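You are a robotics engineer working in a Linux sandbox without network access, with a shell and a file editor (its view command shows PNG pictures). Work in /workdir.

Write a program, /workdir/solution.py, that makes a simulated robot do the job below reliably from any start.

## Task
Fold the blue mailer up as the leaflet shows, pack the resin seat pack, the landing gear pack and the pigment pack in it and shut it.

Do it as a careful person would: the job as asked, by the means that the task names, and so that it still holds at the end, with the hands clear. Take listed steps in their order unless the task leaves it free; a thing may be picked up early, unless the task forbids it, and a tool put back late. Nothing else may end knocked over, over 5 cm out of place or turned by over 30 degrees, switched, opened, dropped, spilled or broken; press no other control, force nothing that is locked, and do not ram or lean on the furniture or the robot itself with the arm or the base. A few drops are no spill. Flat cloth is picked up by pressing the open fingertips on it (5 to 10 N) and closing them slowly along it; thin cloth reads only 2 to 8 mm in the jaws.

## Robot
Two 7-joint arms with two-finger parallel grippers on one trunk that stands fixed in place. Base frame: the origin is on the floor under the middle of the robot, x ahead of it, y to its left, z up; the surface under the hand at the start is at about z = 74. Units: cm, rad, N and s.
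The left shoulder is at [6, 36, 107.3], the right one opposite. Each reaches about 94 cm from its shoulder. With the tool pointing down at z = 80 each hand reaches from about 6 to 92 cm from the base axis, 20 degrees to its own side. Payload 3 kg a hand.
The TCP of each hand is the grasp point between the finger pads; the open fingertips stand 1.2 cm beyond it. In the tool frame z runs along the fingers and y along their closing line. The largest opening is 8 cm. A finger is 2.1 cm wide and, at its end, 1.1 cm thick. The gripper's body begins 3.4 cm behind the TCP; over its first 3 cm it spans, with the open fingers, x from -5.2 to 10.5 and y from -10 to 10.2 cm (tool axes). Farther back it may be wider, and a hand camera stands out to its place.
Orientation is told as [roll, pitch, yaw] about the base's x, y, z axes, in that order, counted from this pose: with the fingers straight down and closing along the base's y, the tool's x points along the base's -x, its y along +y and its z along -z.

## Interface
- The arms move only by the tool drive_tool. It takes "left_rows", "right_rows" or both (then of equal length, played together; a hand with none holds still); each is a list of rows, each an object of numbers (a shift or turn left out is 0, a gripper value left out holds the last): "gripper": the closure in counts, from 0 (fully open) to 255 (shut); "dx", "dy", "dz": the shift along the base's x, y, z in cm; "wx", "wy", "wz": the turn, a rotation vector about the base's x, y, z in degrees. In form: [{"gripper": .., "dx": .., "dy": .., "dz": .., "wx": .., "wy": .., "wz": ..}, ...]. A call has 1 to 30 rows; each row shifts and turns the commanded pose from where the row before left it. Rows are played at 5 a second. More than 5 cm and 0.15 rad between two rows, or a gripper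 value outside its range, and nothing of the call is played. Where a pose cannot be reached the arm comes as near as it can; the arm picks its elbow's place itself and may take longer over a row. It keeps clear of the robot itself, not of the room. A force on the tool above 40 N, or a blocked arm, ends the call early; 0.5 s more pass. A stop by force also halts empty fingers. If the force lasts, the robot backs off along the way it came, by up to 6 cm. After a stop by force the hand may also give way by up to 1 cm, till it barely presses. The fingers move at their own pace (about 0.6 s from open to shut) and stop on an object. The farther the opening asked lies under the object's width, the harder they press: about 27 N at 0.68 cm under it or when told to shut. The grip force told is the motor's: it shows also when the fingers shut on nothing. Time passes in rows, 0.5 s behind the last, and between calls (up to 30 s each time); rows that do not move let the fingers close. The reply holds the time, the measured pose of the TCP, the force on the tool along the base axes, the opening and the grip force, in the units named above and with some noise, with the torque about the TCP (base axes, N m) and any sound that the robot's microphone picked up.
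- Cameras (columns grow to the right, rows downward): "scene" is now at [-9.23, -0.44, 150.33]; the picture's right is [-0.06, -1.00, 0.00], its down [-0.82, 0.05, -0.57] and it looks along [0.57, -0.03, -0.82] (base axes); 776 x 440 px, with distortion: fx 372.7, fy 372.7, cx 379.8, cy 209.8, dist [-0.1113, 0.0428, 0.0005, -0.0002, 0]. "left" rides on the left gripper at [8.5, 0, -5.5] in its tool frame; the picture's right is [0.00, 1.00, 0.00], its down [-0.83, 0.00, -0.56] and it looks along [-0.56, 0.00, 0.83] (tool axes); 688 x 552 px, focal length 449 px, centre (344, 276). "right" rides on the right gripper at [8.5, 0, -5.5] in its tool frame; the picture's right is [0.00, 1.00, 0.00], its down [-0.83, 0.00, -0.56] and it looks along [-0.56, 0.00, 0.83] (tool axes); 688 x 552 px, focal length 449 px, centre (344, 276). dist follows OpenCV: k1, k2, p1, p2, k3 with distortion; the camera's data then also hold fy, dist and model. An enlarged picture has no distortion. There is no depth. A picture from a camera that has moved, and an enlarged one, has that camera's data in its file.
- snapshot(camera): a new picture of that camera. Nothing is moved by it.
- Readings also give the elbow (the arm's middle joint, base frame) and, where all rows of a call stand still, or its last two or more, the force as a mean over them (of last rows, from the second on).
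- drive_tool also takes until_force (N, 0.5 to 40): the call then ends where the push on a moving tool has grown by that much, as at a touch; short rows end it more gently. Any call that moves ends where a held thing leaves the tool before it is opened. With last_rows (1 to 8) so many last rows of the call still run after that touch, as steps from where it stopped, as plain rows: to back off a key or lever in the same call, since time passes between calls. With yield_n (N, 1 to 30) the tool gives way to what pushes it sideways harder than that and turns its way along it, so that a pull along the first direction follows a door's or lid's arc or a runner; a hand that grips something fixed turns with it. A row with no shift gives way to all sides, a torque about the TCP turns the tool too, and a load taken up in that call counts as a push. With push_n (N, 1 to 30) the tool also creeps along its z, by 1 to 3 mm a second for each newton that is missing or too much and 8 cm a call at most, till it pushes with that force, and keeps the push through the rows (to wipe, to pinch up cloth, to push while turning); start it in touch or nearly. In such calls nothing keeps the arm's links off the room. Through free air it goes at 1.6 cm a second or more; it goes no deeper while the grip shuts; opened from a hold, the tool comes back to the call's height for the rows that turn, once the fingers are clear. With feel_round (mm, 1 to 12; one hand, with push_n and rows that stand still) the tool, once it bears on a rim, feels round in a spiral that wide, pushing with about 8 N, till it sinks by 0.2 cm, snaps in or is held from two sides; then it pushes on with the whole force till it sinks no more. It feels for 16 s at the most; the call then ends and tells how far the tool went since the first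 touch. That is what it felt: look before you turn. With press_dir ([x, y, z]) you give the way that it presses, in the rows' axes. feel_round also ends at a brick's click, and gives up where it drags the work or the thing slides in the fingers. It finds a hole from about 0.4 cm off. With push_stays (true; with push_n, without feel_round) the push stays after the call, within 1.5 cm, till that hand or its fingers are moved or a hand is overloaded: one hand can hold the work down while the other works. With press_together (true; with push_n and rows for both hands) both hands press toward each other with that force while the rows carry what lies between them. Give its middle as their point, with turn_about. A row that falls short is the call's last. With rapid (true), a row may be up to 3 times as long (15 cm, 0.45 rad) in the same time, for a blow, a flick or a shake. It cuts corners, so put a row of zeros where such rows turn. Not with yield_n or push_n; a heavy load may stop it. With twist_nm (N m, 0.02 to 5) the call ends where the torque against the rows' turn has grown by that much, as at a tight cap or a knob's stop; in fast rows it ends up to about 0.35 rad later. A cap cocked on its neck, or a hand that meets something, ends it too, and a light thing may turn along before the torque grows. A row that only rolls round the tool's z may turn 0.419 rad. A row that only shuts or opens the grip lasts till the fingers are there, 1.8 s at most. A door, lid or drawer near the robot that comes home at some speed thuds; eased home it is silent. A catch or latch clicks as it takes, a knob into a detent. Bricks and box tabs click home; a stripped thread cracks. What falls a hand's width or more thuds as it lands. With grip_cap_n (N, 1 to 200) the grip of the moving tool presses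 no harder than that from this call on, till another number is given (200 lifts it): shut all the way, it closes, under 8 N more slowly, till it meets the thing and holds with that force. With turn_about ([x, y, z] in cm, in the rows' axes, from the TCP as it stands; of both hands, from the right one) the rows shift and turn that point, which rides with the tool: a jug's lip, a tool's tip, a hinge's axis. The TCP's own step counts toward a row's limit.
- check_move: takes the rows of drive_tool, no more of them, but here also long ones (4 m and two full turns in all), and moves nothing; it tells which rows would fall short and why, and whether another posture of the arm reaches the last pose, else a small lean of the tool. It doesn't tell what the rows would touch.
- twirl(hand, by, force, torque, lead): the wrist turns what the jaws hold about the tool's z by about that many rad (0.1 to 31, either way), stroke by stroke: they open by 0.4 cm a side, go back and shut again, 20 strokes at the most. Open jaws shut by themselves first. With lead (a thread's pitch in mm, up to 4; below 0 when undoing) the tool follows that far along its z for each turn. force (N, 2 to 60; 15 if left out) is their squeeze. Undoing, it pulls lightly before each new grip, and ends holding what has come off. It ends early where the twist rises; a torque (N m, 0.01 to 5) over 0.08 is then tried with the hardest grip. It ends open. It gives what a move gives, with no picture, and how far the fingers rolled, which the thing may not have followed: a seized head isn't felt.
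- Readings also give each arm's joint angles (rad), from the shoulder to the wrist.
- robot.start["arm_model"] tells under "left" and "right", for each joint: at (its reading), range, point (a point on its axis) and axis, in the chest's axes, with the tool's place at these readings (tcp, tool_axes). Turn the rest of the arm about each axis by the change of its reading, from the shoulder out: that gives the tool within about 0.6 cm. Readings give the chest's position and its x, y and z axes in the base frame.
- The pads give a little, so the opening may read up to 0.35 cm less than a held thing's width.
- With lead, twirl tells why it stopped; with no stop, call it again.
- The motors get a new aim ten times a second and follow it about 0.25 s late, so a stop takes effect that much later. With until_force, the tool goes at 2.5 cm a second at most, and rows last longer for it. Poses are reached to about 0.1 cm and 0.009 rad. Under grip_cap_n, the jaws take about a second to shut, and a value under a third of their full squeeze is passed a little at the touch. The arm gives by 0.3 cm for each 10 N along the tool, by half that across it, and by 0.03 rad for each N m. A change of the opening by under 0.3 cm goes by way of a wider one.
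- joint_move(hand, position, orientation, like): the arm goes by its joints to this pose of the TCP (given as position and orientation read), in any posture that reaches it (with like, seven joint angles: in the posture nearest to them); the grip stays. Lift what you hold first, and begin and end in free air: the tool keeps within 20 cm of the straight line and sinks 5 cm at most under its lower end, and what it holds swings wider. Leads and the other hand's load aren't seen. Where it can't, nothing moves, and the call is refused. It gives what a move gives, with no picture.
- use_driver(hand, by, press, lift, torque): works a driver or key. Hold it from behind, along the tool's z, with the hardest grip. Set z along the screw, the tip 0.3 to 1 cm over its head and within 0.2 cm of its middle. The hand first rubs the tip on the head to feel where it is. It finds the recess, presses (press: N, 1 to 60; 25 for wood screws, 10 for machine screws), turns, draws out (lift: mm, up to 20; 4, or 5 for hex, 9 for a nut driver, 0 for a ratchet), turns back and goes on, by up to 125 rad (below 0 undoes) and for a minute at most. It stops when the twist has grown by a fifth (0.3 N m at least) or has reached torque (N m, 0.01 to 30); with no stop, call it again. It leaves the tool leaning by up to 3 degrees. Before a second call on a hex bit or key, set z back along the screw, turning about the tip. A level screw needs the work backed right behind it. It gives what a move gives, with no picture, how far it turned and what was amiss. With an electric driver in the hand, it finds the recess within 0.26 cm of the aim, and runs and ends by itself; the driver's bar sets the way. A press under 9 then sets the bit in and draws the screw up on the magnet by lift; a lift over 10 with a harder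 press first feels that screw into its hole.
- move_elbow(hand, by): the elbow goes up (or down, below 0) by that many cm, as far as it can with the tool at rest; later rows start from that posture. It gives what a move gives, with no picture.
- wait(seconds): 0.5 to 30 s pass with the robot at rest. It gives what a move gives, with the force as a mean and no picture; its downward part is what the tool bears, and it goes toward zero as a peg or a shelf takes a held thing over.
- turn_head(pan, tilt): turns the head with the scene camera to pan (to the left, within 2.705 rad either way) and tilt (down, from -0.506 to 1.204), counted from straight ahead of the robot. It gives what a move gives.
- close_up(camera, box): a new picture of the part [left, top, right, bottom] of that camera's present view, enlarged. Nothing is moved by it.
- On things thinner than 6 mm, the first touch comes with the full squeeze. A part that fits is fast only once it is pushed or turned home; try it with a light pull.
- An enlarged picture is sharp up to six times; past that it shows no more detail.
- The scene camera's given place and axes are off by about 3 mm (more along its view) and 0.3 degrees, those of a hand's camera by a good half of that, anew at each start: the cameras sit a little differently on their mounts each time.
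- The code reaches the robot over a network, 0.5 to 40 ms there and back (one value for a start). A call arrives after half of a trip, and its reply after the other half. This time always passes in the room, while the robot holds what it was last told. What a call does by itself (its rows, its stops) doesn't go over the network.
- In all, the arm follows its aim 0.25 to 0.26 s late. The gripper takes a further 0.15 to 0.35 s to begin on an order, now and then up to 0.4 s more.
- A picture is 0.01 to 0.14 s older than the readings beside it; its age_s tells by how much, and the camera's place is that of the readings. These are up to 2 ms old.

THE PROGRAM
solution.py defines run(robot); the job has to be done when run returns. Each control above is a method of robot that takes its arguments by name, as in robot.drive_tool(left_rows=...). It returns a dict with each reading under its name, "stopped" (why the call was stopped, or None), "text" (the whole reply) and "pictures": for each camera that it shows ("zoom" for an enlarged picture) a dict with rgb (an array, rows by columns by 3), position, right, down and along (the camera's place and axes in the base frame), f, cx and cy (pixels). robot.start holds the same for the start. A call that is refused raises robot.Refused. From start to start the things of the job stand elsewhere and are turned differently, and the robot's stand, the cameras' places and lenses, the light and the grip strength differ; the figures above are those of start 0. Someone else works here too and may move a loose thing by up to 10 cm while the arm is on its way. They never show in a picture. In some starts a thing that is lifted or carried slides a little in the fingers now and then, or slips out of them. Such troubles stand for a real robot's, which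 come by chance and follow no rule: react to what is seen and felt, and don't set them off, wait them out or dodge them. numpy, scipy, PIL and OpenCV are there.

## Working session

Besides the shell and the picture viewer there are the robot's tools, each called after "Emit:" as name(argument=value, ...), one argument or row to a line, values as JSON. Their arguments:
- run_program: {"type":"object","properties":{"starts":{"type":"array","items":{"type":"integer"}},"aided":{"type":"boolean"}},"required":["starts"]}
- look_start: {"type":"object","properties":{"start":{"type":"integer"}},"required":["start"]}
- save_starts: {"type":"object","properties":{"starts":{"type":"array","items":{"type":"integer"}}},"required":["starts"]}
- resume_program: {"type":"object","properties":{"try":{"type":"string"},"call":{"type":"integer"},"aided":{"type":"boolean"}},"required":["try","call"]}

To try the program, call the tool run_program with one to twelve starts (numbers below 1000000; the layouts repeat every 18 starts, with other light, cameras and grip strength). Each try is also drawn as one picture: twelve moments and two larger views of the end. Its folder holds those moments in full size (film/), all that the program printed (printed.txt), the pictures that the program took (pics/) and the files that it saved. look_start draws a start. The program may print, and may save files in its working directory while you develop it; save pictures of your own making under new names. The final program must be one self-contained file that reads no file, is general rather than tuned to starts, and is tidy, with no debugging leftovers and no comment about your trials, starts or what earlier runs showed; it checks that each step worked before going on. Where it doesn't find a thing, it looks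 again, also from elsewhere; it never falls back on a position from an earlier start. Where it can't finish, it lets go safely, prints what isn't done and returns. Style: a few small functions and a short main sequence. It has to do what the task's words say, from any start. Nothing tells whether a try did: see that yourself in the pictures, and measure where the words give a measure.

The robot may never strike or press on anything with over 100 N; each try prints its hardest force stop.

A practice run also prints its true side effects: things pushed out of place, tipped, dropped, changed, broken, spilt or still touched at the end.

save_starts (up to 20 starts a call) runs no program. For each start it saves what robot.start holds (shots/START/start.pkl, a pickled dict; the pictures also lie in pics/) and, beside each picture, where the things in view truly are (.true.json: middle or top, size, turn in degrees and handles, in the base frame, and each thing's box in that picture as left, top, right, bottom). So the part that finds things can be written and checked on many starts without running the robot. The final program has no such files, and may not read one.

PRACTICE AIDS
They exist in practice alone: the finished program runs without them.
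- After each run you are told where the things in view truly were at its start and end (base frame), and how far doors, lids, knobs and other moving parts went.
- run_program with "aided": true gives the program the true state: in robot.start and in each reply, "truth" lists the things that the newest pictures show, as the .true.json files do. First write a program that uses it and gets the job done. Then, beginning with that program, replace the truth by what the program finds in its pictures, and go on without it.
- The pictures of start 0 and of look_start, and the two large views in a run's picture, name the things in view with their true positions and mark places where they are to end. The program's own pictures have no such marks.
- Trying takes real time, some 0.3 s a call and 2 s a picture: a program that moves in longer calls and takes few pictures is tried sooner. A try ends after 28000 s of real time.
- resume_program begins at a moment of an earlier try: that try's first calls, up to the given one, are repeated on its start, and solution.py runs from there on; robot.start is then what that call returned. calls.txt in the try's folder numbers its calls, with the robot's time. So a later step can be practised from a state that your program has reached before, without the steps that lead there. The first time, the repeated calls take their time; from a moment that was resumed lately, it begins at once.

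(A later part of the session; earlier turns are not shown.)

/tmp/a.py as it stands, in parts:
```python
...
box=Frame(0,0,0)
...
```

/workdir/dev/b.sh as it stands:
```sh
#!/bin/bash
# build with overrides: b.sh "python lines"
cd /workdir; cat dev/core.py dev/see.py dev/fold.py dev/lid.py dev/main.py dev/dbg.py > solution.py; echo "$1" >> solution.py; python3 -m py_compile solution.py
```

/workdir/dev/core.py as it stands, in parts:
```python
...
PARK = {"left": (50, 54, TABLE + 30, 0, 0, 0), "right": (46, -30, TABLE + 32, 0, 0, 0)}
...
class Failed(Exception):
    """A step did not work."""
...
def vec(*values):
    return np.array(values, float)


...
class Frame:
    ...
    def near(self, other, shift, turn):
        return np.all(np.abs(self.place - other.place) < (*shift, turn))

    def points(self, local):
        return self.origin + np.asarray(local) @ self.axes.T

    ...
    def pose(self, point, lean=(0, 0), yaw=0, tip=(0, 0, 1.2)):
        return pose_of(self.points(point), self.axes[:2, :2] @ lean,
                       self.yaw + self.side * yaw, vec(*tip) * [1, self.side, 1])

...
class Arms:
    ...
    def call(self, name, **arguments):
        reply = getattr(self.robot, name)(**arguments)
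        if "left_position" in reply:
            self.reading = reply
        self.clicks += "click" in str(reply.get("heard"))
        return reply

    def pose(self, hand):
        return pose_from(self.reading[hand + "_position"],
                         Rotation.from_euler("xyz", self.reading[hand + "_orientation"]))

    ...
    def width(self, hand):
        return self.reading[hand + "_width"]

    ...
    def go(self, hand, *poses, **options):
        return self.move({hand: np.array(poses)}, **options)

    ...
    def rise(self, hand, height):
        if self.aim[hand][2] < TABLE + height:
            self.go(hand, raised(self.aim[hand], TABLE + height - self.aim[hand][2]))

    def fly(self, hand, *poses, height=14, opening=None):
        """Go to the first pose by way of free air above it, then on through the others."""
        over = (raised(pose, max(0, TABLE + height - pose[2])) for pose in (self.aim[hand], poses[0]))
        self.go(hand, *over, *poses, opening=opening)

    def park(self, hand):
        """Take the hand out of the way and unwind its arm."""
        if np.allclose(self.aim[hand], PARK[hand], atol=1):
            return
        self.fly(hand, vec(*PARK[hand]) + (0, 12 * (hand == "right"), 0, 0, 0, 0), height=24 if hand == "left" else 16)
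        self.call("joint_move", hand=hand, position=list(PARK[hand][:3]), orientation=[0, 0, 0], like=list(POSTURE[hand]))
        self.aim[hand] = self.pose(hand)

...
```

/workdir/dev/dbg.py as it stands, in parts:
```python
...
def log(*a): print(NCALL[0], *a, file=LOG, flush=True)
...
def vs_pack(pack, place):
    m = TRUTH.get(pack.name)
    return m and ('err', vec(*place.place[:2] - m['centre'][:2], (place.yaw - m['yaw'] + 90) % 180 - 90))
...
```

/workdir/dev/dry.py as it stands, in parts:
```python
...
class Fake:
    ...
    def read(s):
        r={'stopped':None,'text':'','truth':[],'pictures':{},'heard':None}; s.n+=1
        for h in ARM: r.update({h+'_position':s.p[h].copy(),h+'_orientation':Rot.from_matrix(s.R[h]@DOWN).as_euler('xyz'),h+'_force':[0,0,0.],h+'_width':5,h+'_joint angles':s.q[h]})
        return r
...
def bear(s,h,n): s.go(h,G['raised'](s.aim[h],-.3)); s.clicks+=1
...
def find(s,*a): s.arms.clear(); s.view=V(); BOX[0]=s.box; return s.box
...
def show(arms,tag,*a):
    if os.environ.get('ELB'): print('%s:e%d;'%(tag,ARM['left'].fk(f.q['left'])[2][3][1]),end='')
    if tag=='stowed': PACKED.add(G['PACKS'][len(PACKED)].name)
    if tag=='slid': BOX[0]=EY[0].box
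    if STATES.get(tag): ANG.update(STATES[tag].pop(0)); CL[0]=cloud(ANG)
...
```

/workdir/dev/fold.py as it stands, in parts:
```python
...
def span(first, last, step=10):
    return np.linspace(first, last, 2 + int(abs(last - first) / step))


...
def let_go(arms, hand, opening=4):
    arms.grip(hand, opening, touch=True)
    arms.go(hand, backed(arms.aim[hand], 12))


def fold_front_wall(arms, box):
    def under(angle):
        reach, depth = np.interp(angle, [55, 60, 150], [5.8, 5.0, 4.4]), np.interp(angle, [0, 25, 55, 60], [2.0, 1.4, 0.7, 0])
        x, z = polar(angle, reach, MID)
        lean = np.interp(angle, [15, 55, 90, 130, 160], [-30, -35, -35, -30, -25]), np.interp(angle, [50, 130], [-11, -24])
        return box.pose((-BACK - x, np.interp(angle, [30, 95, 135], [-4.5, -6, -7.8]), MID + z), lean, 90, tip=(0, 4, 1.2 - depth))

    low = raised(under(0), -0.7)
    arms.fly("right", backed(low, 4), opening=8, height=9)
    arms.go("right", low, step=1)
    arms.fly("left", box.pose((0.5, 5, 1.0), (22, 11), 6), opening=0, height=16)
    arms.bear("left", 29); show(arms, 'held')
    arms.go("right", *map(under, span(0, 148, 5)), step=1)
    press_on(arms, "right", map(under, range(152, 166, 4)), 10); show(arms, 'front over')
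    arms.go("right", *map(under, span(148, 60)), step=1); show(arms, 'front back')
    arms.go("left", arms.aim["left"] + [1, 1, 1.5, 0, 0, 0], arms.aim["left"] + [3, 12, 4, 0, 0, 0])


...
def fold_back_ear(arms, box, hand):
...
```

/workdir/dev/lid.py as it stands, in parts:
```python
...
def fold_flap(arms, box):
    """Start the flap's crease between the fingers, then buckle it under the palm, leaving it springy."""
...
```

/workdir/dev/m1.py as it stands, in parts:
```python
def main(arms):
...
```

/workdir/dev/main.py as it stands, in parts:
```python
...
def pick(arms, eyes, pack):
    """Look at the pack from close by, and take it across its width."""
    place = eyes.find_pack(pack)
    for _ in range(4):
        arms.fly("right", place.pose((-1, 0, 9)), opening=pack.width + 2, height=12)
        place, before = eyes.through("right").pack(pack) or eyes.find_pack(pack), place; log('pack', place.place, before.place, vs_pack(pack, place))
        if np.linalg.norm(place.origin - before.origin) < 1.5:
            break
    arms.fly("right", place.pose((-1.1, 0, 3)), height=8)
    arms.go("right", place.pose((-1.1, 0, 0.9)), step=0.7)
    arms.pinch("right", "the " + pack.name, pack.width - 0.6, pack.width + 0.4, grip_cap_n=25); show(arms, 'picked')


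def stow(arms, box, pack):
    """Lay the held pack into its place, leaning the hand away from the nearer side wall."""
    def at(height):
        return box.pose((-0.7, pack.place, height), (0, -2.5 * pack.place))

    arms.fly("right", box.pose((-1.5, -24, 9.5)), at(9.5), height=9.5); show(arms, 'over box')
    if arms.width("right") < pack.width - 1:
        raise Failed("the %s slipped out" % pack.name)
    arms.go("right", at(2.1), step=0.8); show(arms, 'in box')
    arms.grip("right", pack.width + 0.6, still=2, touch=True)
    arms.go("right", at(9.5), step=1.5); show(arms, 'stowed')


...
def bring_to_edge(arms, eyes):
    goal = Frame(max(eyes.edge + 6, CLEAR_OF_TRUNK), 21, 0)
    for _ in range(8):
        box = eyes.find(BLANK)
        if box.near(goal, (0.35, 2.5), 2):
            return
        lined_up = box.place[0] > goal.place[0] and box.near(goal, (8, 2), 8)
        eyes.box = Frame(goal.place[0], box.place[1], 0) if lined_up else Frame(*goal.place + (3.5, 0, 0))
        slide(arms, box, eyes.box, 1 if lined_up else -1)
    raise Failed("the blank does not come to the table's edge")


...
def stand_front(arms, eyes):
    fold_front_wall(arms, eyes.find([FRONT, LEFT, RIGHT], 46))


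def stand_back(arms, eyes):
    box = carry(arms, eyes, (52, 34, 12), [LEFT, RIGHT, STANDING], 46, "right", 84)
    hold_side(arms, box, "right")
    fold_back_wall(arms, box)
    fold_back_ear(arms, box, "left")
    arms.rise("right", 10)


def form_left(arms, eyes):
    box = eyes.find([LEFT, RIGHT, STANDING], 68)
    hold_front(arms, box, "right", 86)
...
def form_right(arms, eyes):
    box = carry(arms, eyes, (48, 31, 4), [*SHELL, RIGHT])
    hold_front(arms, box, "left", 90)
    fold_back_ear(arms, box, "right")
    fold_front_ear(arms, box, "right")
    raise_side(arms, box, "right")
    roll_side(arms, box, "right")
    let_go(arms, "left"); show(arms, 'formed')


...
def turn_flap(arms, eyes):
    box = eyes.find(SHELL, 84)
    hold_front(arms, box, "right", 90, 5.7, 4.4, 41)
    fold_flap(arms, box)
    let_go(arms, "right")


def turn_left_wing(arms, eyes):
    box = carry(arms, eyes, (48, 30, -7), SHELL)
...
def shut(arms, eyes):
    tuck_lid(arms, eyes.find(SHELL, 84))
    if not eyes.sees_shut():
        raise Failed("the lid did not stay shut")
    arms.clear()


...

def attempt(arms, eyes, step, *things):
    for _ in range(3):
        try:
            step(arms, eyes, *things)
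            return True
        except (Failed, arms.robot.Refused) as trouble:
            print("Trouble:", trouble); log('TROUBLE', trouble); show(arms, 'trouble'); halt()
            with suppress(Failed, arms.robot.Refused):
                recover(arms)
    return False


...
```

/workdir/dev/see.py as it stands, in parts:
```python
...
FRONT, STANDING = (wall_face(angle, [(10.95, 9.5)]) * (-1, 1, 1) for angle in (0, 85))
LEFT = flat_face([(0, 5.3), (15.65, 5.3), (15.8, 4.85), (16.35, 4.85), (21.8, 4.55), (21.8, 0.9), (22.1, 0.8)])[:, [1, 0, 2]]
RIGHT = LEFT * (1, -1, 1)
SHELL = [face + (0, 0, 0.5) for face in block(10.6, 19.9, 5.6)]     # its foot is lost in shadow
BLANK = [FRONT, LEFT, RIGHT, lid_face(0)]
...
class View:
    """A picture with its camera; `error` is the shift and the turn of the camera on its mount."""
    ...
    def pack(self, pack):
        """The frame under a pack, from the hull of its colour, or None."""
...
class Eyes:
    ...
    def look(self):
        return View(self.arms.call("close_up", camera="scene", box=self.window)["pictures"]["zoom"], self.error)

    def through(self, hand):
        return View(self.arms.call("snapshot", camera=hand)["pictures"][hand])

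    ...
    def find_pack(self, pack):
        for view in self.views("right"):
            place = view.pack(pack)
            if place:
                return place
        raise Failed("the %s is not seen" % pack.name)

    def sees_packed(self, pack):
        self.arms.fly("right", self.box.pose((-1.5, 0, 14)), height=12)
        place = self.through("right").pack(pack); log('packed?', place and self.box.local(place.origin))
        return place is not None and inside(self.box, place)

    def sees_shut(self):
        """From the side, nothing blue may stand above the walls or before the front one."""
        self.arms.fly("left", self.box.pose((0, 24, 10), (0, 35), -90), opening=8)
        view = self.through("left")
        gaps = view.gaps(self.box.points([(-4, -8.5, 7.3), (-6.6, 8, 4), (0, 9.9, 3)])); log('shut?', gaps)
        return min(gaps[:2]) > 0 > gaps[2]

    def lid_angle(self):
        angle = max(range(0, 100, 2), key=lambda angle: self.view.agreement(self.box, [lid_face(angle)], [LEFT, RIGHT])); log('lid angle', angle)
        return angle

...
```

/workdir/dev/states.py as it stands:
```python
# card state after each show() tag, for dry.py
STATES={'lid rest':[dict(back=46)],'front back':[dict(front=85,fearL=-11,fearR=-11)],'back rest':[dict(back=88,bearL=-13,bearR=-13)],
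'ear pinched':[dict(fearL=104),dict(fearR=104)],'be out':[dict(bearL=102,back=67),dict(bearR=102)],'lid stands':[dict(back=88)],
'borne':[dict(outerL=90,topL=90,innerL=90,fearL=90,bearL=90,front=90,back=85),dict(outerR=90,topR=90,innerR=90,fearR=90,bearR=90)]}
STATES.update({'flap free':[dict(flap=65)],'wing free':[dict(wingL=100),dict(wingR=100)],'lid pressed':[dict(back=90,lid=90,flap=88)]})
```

```bash
cd /workdir; cat /tmp/lib2.py; cat /tmp/r.sh
```

```text
import sys; sys.path.insert(0,'/workdir/dev')
from chk import *
from scipy.optimize import least_squares
from scipy.spatial.transform import Rotation as Rot
np.set_printoptions(precision=2,suppress=True,linewidth=200)
import os; os.chdir('/tmp')
G={}; exec(open('/workdir/solution.py').read(),G); globals().update({k:v for k,v in G.items() if not k.startswith('__')})
def follow(h,poses,q=None):
    a=ARM[h]; cur=vec(*PARK[h]); q=a.ik(cur[:3],axes(cur),a.at if q is None else q,40,.03)[0]
    for p in poses:
        for s in np.linspace(0,1,9)[1:]:
            x=cur+(p-cur)*s; q,e=a.ik(x[:3],axes(x),q,10,0.03)
        cur=p
    return q
def gap2(pl,ql,wl,pr,qr,wr):
    bl,br=balls('left',ql),balls('right',qr)
    D=np.linalg.norm(bl[:,None,:3]-br[None,:,:3],axis=2)-bl[:,3,None]-br[None,:,3]; i,j=np.unravel_index(D.argmin(),D.shape)
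    d={'aa %d %d'%(i,j):D.min()}
    for n,b,po,w in (('Larm',bl,pr,wr),('Rarm',br,pl,wl)):
        P=np.vstack([pa.pts for k,pa in parts(w).items() if k!='link6'])@axes(po).T+po[:3]
        D=np.linalg.norm(b[:,None,:3]-P[None],axis=2)-b[:,3,None]; d[n+' %d'%(D.argmin()//len(P))]=D.min()
    return ' '.join('%s: %.1f;'%kv for kv in d.items())
#!/bin/bash
cd /workdir/dev; PYTHONPATH=$PYTHONPATH:/workdir/dev python3 "$@"
```

```bash
cd /workdir; tail -14 runs/093_start3/log.txt | cut -c1-200; ls runs/093_start3 runs/093_start3/pics | tail -22; cat runs/093_start3/printed.txt | tail -5; cat dev/s.py dev/dry.py
```

```text
308 packed? [0.83 4.82 0.  ]
308 STEP pack the landing gear pack [[0.168, 0.076, -0.299, -0.289, -0.113, 0.001], [49.13, 18.98, 14.05], 29.6, [148, 77, 610, 341]]
311 find 0 [49.12 18.96 14.08] 0.75 ('err', array([0.12, 0.06, 0.08]))
314 pack [ 45.77 -24.68  14.91] [ 46.05 -24.42  15.14] ('err', array([-0.03, -0.08, -0.09]))
320 picked | Lbe=90 Li=96 Lo=90 Lt=84 Ri=94 Ro=90 Rt=86 | [49.0, 18.9, 74.1] -76.0 0 FL [-0.  0. -0.] FR [0. 0. 0.] w 3.97 3.48 Rsing e55
322 over box | B=83 F=89 Li=96 Lo=90 Lt=84 Ri=94 Ro=90 Rt=86 | [49.0, 18.9, 74.1] -76.0 0 FL [-0.  0.  1.] FR [-1.  0. -1.] w 3.97 3.48 e56
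324 in box | B=83 F=89 Lbe=90 Li=96 Lo=90 Lt=84 Ri=94 Ro=90 Rt=86 | [49.0, 18.9, 74.1] -76.0 0 FL [-1. -1. -1.] FR [ 1. -0.  0.] w 3.97 3.48 e56
327 stowed | B=83 F=89 Li=96 Lo=90 Lt=84 Ri=94 Ro=90 Rt=86 | [49.0, 18.9, 74.1] -76.0 0 FL [ 0.  0. -0.] FR [ 0. -1. -1.] w 3.97 4.20 e56
329 packed? [ 0.55 -5.09  0.  ]
329 STEP pack the pigment pack [[0.168, 0.076, -0.299, -0.289, -0.113, 0.001], [49.12, 18.96, 14.08], 29.6, [148, 77, 610, 341]]
332 find 0 [49.14 18.95 14.09] 0.71 ('err', array([0.14, 0.05, 0.09]))
335 pack [ 48.06 -31.5   17.72] [ 48.07 -31.37  14.37] ('err', array([ 0.46,  0.1 , -0.28]))
338 TROUBLE the right hand did not catch the pigment pack
341 trouble | Lbe=90 Li=96 Lo=90 Lt=84 Ro=90 Rt=86 | [49.0, 18.9, 74.1] -76.0 0 FL [ 0. -1. -1.] FR [ 1.  0. -1.] w 3.97 0.00 e56
346_left.json
346_left.png
348_scene.json
348_scene.png
350_scene.json
350_scene.png
353_scene.json
353_scene.png
355_right.json
355_right.png
358_zoom.json
358_zoom.png
359_zoom.json
359_zoom.png
361_right.json
361_right.png
365_scene.json
365_scene.png
366_right.json
366_right.png
367_left.json
367_left.png
Trouble: the right hand did not catch the pigment pack
# contact sheet of the last run's pictures: s.py camera crop(l,t,r,b) cols width [first last]
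import sys,glob; sys.path.insert(0,'/workdir')
from sheet import sheet
import os; d=sorted(glob.glob("/workdir/runs/"+os.environ.get("R","")+"*"))[-1]
a=sys.argv[1:]; f=sorted(glob.glob(d+'/pics/*_%s.png'%a[0]))
f=[x for x in f if '/000_' not in x]
if len(a)>4: f=eval('f[%s]'%a[4])
sheet(f,'/workdir/pics/s.png',int(a[2]),int(a[3]),eval(a[1]))
"""dry run of solution.py: hand-hand, arm-arm, table and joint clearances per source line. dry.py layout..."""
import sys,os,pickle,traceback,json; sys.path.insert(0,'/workdir/dev'); os.chdir('/tmp')
from chk import *
from scipy.spatial.transform import Rotation as Rot
EDGES=[29.6,44,44,29.6,48,46,39,29.6,49,39,41,46,33,39.3,39,48,47,42]
LEAF=[(73.3,18,74.4,-25),(90,2,88,-40),(90,15,91.5,-28),(70,18,60,-24),(95.6,25,92,-20),(89,10.5,88,-32),(86,9,86,-35),(80,12,68,-31),(93,33,93,-11),(87,16,84.5,-26),(90,16,86,-28),(88,11,89,-33),(78,8,76,-36),(84,13,83,-30),(73,11,71,-32),(92,22,87,-22),(85,8,90,-35),(86,18,82,-23)]
N=int(sys.argv[1]); EDGE=EDGES[N]; LF=LEAF[N]
SRC=open('/workdir/solution.py').read()
for a in sys.argv[2:]:
    a,b=a.split('=>'); assert a in SRC,a; SRC=SRC.replace(a,b)
G={}; exec(compile(SRC,'solution.py','exec'),G)
S=pickle.load(open('/workdir/shots/%d/start.pkl'%N,'rb'))
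T={t['name']:t for t in json.load(open('/workdir/shots/%d/pics/000_scene.true.json'%N))['things']}
Frame=G['Frame']; BOX=[Frame(*T['blue mailer']['centre'][:2],(T['blue mailer']['yaw']+180)%180-90)]
OUT={}
class Fake:
    class Refused(Exception): pass
    start=S
    def __init__(s):
        s.p={h:np.array(S[h+'_position'],float) for h in ARM}; s.R={h:Rot.from_euler('xyz',S[h+'_orientation']).as_matrix()@DOWN for h in ARM}; s.w={h:8. for h in ARM}; s.q={h:np.array(S[h+'_joint angles']) for h in ARM}; s.t=0; s.n=0
    def read(s):
        r={'stopped':None,'text':'','truth':[],'pictures':{},'heard':None}; s.n+=1
        for h in ARM: r.update({h+'_position':s.p[h].copy(),h+'_orientation':Rot.from_matrix(s.R[h]@DOWN).as_euler('xyz'),h+'_force':[0,0,0.],h+'_width':5,h+'_joint angles':s.q[h]})
        return r
    def drive_tool(s,left_rows=None,right_rows=None,**k):
        rows={'left':left_rows,'right':right_rows}; n=len(left_rows or right_rows); bad={}; s.t+=n*.2+.5
        transit=any(x.name in('fly','rise','park') for x in traceback.extract_stack())
        def note(k,v,lim,txt):
            if v<lim and v<bad.get(k,(99,))[0]: bad[k]=(v,txt)
        for i in range(n):
            for h,rs in rows.items():
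                if not rs: continue
                r=rs[i]; d=A(*[r.get(c,0) for c in('dx','dy','dz')]); w=A(*[r.get(c,0) for c in('wx','wy','wz')])
                assert np.linalg.norm(d)<=5 and np.linalg.norm(w)<=8.59,(d,w)
                s.p[h]=s.p[h]+d; s.R[h]=Rot.from_rotvec(w,degrees=True).as_matrix()@s.R[h]
                if 'gripper' in r: s.w[h]=8*(1-r['gripper']/255)
                s.q[h],e=ARM[h].ik(s.p[h],s.R[h],s.q[h],10,float(os.environ.get('C',.03))); m=ARM[h].margin(s.q[h])
                note(h[0]+'j',m.min()-(e>.3)*e,.22,'j%d'%(m.argmin()+1))
                if not transit: note(h[0]+'sing',abs(s.q[h][5]),.22,''); note(h[0]+'str',s.q[h][3],.75,'')
                if h=='right': note('elbow',ARM[h].fk(s.q[h])[2][3][1]+48,3,'')
                z={n_:(pa.v@s.R[h][2]+s.p[h][2]-74).min() for n_,pa in parts(s.w[h]).items() if n_ not in('fp','fm') and (pa.v@s.R[h][0]+s.p[h][0]).max()>EDGE}
                if z: note(h[0]+'table',min(z.values()),.7,min(z,key=z.get))
                P0=np.vstack([pa.pts for pa in parts(s.w[h]).values()])@s.R[h].T+s.p[h]; P=P0[(P0[:,1]<LF[1]+1)&(P0[:,1]>LF[3]-1)&(P0[:,2]<106)]
                if len(P): note(h[0]+'leaf',(np.interp(P[:,1],[LF[3],LF[1]],[LF[2],LF[0]])+(P[:,2]-74)*.15-P[:,0]).min(),2.5,'')
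                if transit:
                    b=BOX[0]; d=clear((s.p[h]-b.origin)@b.axes,b.axes.T@s.R[h],s.w[h],CL[0],(('all','table'),('f','base'),('f','innerR'),('f','innerL')))
                    k=min(d,key=d.get); note(h[0]+'card',d[k],.5,'/'.join(k)+' row %d/%d'%(i,n))
            if i%2 and i<n-1: continue
            hs=[(s.p[h],s.R[h],s.w[h]) for h in ARM]
            if np.linalg.norm(hs[0][0]-hs[1][0])<38:
                d=hh(*hs); k=min(d,key=d.get); note('hh',d[k],1.2,'/'.join(k))
                b={h:balls(h,s.q[h]) for h in ARM}; bl,br=b['left'],b['right']
                note('arm',(np.linalg.norm(bl[:,None,:3]-br[None,:,:3],axis=2)-bl[:,3,None]-br[None,:,3]).min(),2.5,'aa')
                for h,o in(('left','right'),('right','left')):
                    P=np.vstack([pa.pts for k,pa in parts(s.w[o]).items() if k!='link6'])@s.R[o].T+s.p[o]
                    note('arm',(np.linalg.norm(b[h][:,None,:3]-P[None],axis=2)-b[h][:,3,None]).min(),2.5,h[0]+'arm')
        if bad:
            f=[x for x in traceback.extract_stack() if x.filename=='solution.py' and x.name not in('move','go','call','_counted','run','attempt','grip','fly','rise','play','clear')]
            if any(x.name=='fold_front_wall' for x in f) and not os.environ.get('ALL'): bad={k:v for k,v in bad.items() if k not in('rtable','hh','arm','lcard')}
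            bad={k:v for k,v in bad.items() if not(k.endswith('card') and v[0]>.2)}
            for k,v in bad.items():
                o=OUT.setdefault('/'.join(x.name for x in f[-2:]),{})
                if k not in o or v[0]<o[k][0]: o[k]=(v[0],v[1]+'@%d'%f[-1].lineno)
        return s.read()
    def joint_move(s,hand,position,orientation,like=None):
        s.p[hand]=np.array(position); s.R[hand]=Rot.from_euler('xyz',orientation).as_matrix()@DOWN; s.q[hand],_=ARM[hand].ik(s.p[hand],s.R[hand],like,40,.03); s.t+=2; return s.read()
    def wait(s,seconds): s.t+=seconds; return s.read()
    def __getattr__(s,n): return lambda **k: s.read()
def bear(s,h,n): s.go(h,G['raised'](s.aim[h],-.3)); s.clicks+=1
G['Arms'].bear=bear
G['Arms'].pinch=lambda s,h,t,a,b,**k: s.grip(h,(a+b)/2)
E=G['Eyes']; PACKED=set(); EY=[]
def begin(s):
    EY.append(s); s.edge=EDGE; s.box=BOX[0]; s.arms.clear()
    for p in s.calibration_poses(): s.arms.fly('left',p)
def find(s,*a): s.arms.clear(); s.view=V(); BOX[0]=s.box; return s.box
def pack_in(s,pack): return BOX[0] if pack.name in PACKED else Frame(*T[pack.name]['centre'][:2],(T[pack.name]['yaw']+90)%180-90)
E.begin=begin; E.find=find; E.lid_angle=lambda s:46; E.look=lambda s:V()
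class V:
    pack=pack_in
    def gaps(s,p): return [1,1,-1]
E.through=lambda s,h:V()
ANG={}; CL=[cloud(ANG)]
exec(open('/workdir/dev/states.py').read())
def show(arms,tag,*a):
    if os.environ.get('ELB'): print('%s:e%d;'%(tag,ARM['left'].fk(f.q['left'])[2][3][1]),end='')
    if tag=='stowed': PACKED.add(G['PACKS'][len(PACKED)].name)
    if tag=='slid': BOX[0]=EY[0].box
    if STATES.get(tag): ANG.update(STATES[tag].pop(0)); CL[0]=cloud(ANG)
G['show']=show; G['SHOW'][0]=False
_c=G['let_go']
def lg(arms,hand,*a):
    f=sys._getframe(1)
    if f.f_code.co_name=='carry': BOX[0]=f.f_locals['goal']
    _c(arms,hand,*a)
G['let_go']=lg
G['log']=lambda *a:None; G['print']=lambda *a:None if 'is folded' in a[0] else print(*a)
f=Fake(); G['run'](f); [print(N,k,' '.join('%s %.2f %s;'%(a,*b) for a,b in o.items())) for k,o in OUT.items()]; print(N,'calls',f.n,'time',round(f.t))
```

```bash
cd /workdir; python3 - <<'E'
from PIL import Image
d='runs/093_start3/pics/'
ims=[Image.open(d+f).convert('RGB') for f in ('361_right.png','366_right.png','365_scene.png')]
W=Image.new('RGB',(688*2,552+440))
W.paste(ims[0],(0,0));W.paste(ims[1],(688,0));W.paste(ims[2],(0,552)); W.save('pics/s.png')
E
ls runs/093_start3; cat runs/093_start3/calls.txt | tail -12 | cut -c1-200
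```

```text
calls.txt
film
film.png
log.txt
pics
printed.txt
solution.py
330 575.5 s drive_tool
331 576.7 s joint_move
332 576.7 s close_up
333 577.0 s close_up
334 580.1 s drive_tool
335 580.1 s snapshot
336 581.7 s drive_tool
337 582.9 s drive_tool
338 585.6 s drive_tool
339 585.6 s snapshot
340 585.6 s snapshot
341 585.7 s snapshot
```

View /workdir/pics/s.png

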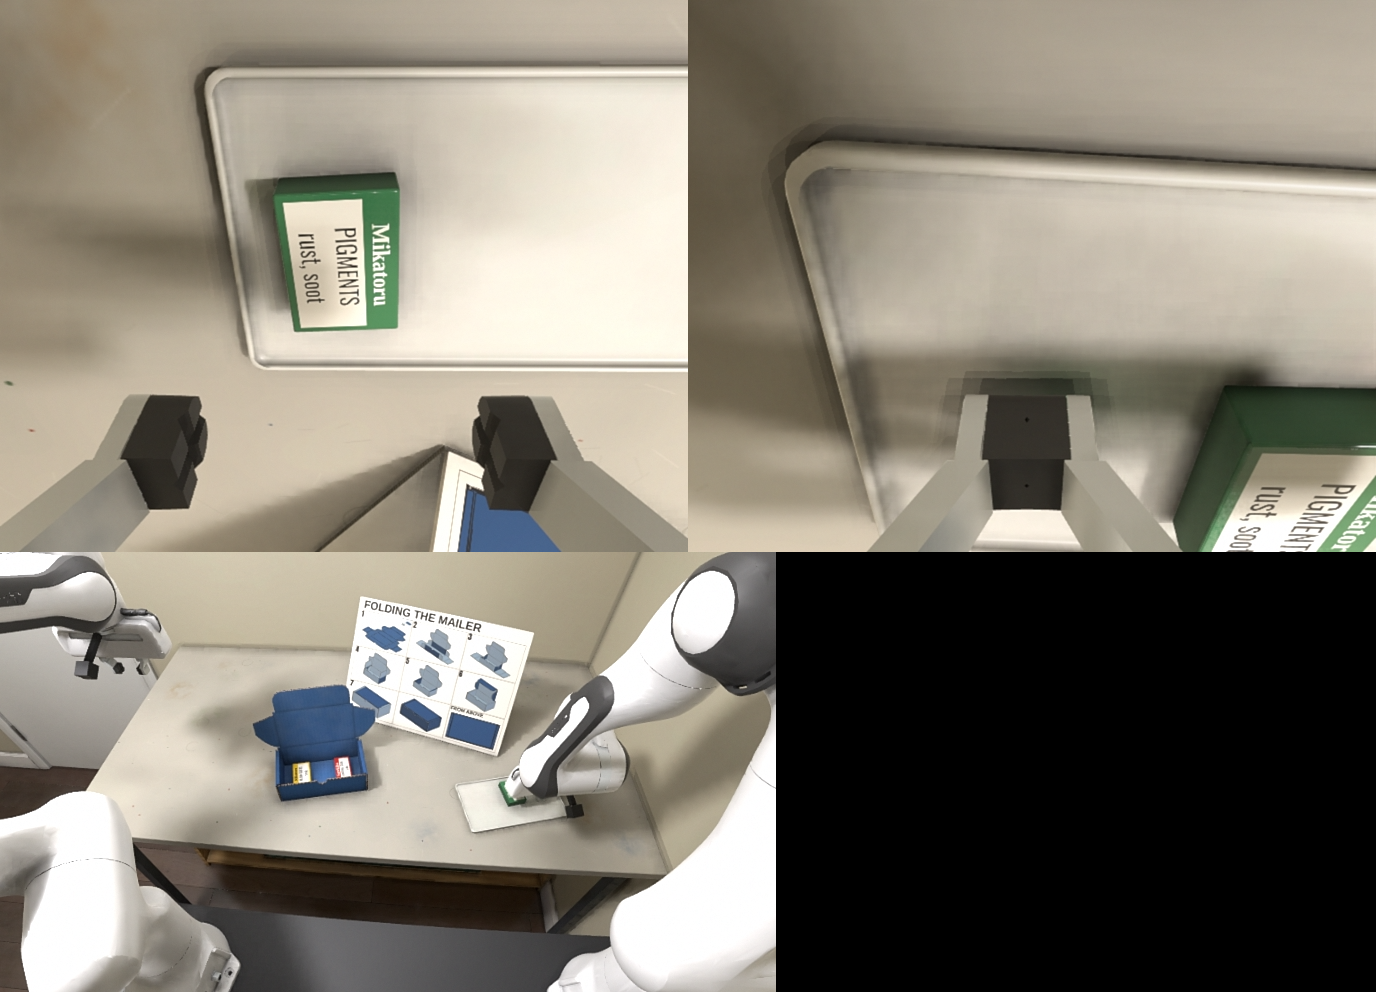

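```bash
cd /workdir; python3 - <<'E'
import re
def sub(f,a,b):
    s=open(f).read(); assert s.count(a)==1,(f,a,s.count(a)); open(f,'w').write(s.replace(a,b))
F='dev/fold.py'
sub(F,"np.interp(angle, [55, 60, 150], [5.8, 5.0, 4.4]), np.interp(angle, [0, 25, 55, 60], [2.0, 1.4, 0.7, 0])",
      "np.interp(angle, [55, 60, 150], [5.8, 4.7, 4.4]), np.interp(angle, [0, 25, 55, 60], [2.0, 1.7, 1.2, 0])")
sub(F,"""    arms.bear("left", 29); show(arms, 'held')
    arms.go("right", *map(under, span(0, 148, 5)), step=1)""",
"""    arms.bear("left", 29)
    arms.go("left", arms.aim["left"] - [0.3, 0, 0, 0, 0, 0], still=2); show(arms, 'held')
    arms.go("right", *map(under, span(0, 148, 5)), step=1)""")
M='dev/main.py'
sub(M,'''    """Look at the pack from close by, and take it across its width."""
    place = eyes.find_pack(pack)
    for _ in range(4):
        arms.fly("right", place.pose((-1, 0, 9)), opening=pack.width + 2, height=12)
        place, before = eyes.through("right").pack(pack) or eyes.find_pack(pack), place; log('pack', place.place, before.place, vs_pack(pack, place))
        if np.linalg.norm(place.origin - before.origin) < 1.5:
            break
    arms.fly("right", place.pose((-1.1, 0, 3)), height=8)
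    arms.go("right", place.pose((-1.1, 0, 0.9)), step=0.7)
''','''    """Come down on the pack, looking at it anew from each height, and take it across its width."""
    place, height = eyes.find_pack(pack), 9
    for _ in range(8):
        arms.fly("right", place.pose((-1.1, 0, height)), opening=pack.width + 2, height=height + 1.2)
        place, before = eyes.through("right").pack(pack) or eyes.find_pack(pack), place; log('pack', height, place.place, before.place, vs_pack(pack, place))
        steady = place.near(before, (1.2, 1.2), 10)
        if steady and height < 9:
            break
        height = 3.5 if steady else 9
    else:
        raise Failed("the %s is not seen steadily" % pack.name)
    arms.go("right", place.pose((-1.1, 0, 2.7)), place.pose((-1.1, 0, 0.85)), step=0.5, until_force=10)
''')
sub(M,'arms.go("right", at(2.1), step=0.8);','arms.go("right", at(2.1), step=0.8, until_force=10);')
sub(M,'''        box = eyes.find(BLANK)
        if box.near(goal, (0.35''','''        box = eyes.find([FRONT, LEFT, RIGHT], 0)
        if box.near(goal, (0.35''')
sub(M,'''    fold_front_wall(arms, eyes.find([FRONT, LEFT, RIGHT], 46))
''','''    fold_front_wall(arms, eyes.find([FRONT, LEFT, RIGHT], 46))
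    eyes.find([LEFT, RIGHT, STANDING], 46)
    eyes.expect_gone("the front wall", (-8.2, -5, 2.2), (-8.2, 5, 2.2))
''')
sub(M,'''    fold_back_ear(arms, box, "left")
    arms.rise("right", 10)
''','''    fold_back_ear(arms, box, "left")
    eyes.find([LEFT, RIGHT, STANDING], 68)
    eyes.expect_gone("the left back ear", (5.9, 12, 2.7))
    if eyes.lid_angle() < 54:
        raise Failed("the back wall sank back")
''')
sub(M,'''    fold_back_ear(arms, box, "right")
    fold_front_ear''','''    fold_back_ear(arms, box, "right")
    arms.park("right")
    eyes.look()
    eyes.expect_gone("the right back ear", (5.5, -12, 2.7))
    fold_front_ear''')
sub(M,'''    fold_flap(arms, box)
    let_go(arms, "right")
''','''    fold_flap(arms, box)
    let_go(arms, "right")
    eyes.find(SHELL, 84)
    eyes.expect_gone("the flap", (7.4, -5, 18.7), (7.4, 0, 18.7), (7.4, 5, 18.7))
''')
sub(M,'''    if not eyes.sees_shut():''','''    eyes.find(SHELL)
    if not eyes.sees_shut():''')
sub(M,'''def attempt(arms, eyes, step, *things):
    for _ in range(3):''','''def attempt(arms, eyes, step, *things):
    for _ in range(4):''')
S='dev/see.py'
sub(S,'''        return View(self.arms.call("close_up", camera="scene", box=self.window)["pictures"]["zoom"], self.error)
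''','''        self.view = View(self.arms.call("close_up", camera="scene", box=self.window)["pictures"]["zoom"], self.error)
        return self.view
''')
sub(S,'''    def sees_packed(self, pack):''','''    def expect_gone(self, part, *points):
        """The part has been folded away from these points, unless all of them still show blue."""
        gaps = self.view.gaps(self.box.points(points)); log('gone?', part, gaps)
        if np.all(gaps < 0):
            raise Failed(part + " did not stay folded")

    def sees_packed(self, pack):''')
E
grep -n "rise(\"right\", 10)" dev/*.py; dev/b.sh ""; sed -i 's/E.begin=begin; /E.expect_gone=lambda *a:None; E.begin=begin; /; s/E.lid_angle=lambda s:46/E.lid_angle=lambda s:66/' dev/dry.py; sed -i 's/def pack_in(s,pack): return/def pack_in(s,pack): return/' dev/dry.py; C=0 python3 dev/dry.py 2 2>&1 | tail -30
```

```text
2 stand_front/fold_front_wall rsing 0.06 @521;
2 fold_front_wall/press_on rsing 0.04 @561;
2 carry/take_front rsing 0.14 @493;
2 stand_back/carry rsing 0.14 @754;
2 stand_back/fold_back_ear lj 0.16 j2@604; lsing 0.01 @607;
2 form_left/fold_front_ear lj 0.22 j4@531;
2 form_left/raise_side rsing 0.22 @633;
2 form_right/fold_back_ear rsing 0.09 @607;
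2 form_right/fold_front_ear rsing 0.04 @532;
2 fold_front_ear/let_go rsing 0.21 @502;
2 form_right/raise_side lj 0.20 j2@633;
2 turn_flap/fold_flap lcard -0.18 body/flap row 16/17@674;
2 hold_front/take_front rsing 0.08 @493;
2 turn_left_wing/hold_front rsing 0.08 @498;
2 turn_left_wing/let_go rsing 0.08 @502;
2 calls 282 time 701
```

```bash
cd /workdir; python3 - <<'E'
def sub(f,a,b):
    s=open(f).read(); assert s.count(a)==1,(f,a,s.count(a)); open(f,'w').write(s.replace(a,b))
M='dev/main.py'
sub(M,'''    arms.park("right")
    eyes.look()''','''    arms.fly("right", vec(*PARK["right"]))
    eyes.look()''')
sub(M,"steady = place.near(before, (1.2, 1.2), 10)","steady = np.linalg.norm(place.origin - before.origin) < 1.5")
E
dev/b.sh "HALT[0]=False"; C=0 python3 dev/dry.py 4 2>&1 | tail -30
```

```text
4 stand_front/fold_front_wall rsing 0.00 @521;
4 fold_front_wall/press_on rsing 0.05 @561;
4 carry/take_front rsing 0.13 @493;
4 stand_back/carry rsing 0.13 @754;
4 stand_back/fold_back_ear lj 0.14 j2@604; lsing 0.08 @607;
4 form_right/fold_back_ear rsing 0.18 @607;
4 form_right/fold_front_ear rsing 0.10 @532;
4 form_right/raise_side lj 0.19 j2@633;
4 turn_flap/fold_flap lcard -0.18 body/flap row 16/17@674;
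4 hold_front/take_front rsing 0.12 @493;
4 turn_left_wing/hold_front rsing 0.12 @498;
4 turn_left_wing/let_go rsing 0.12 @502;
4 calls 281 time 700
```

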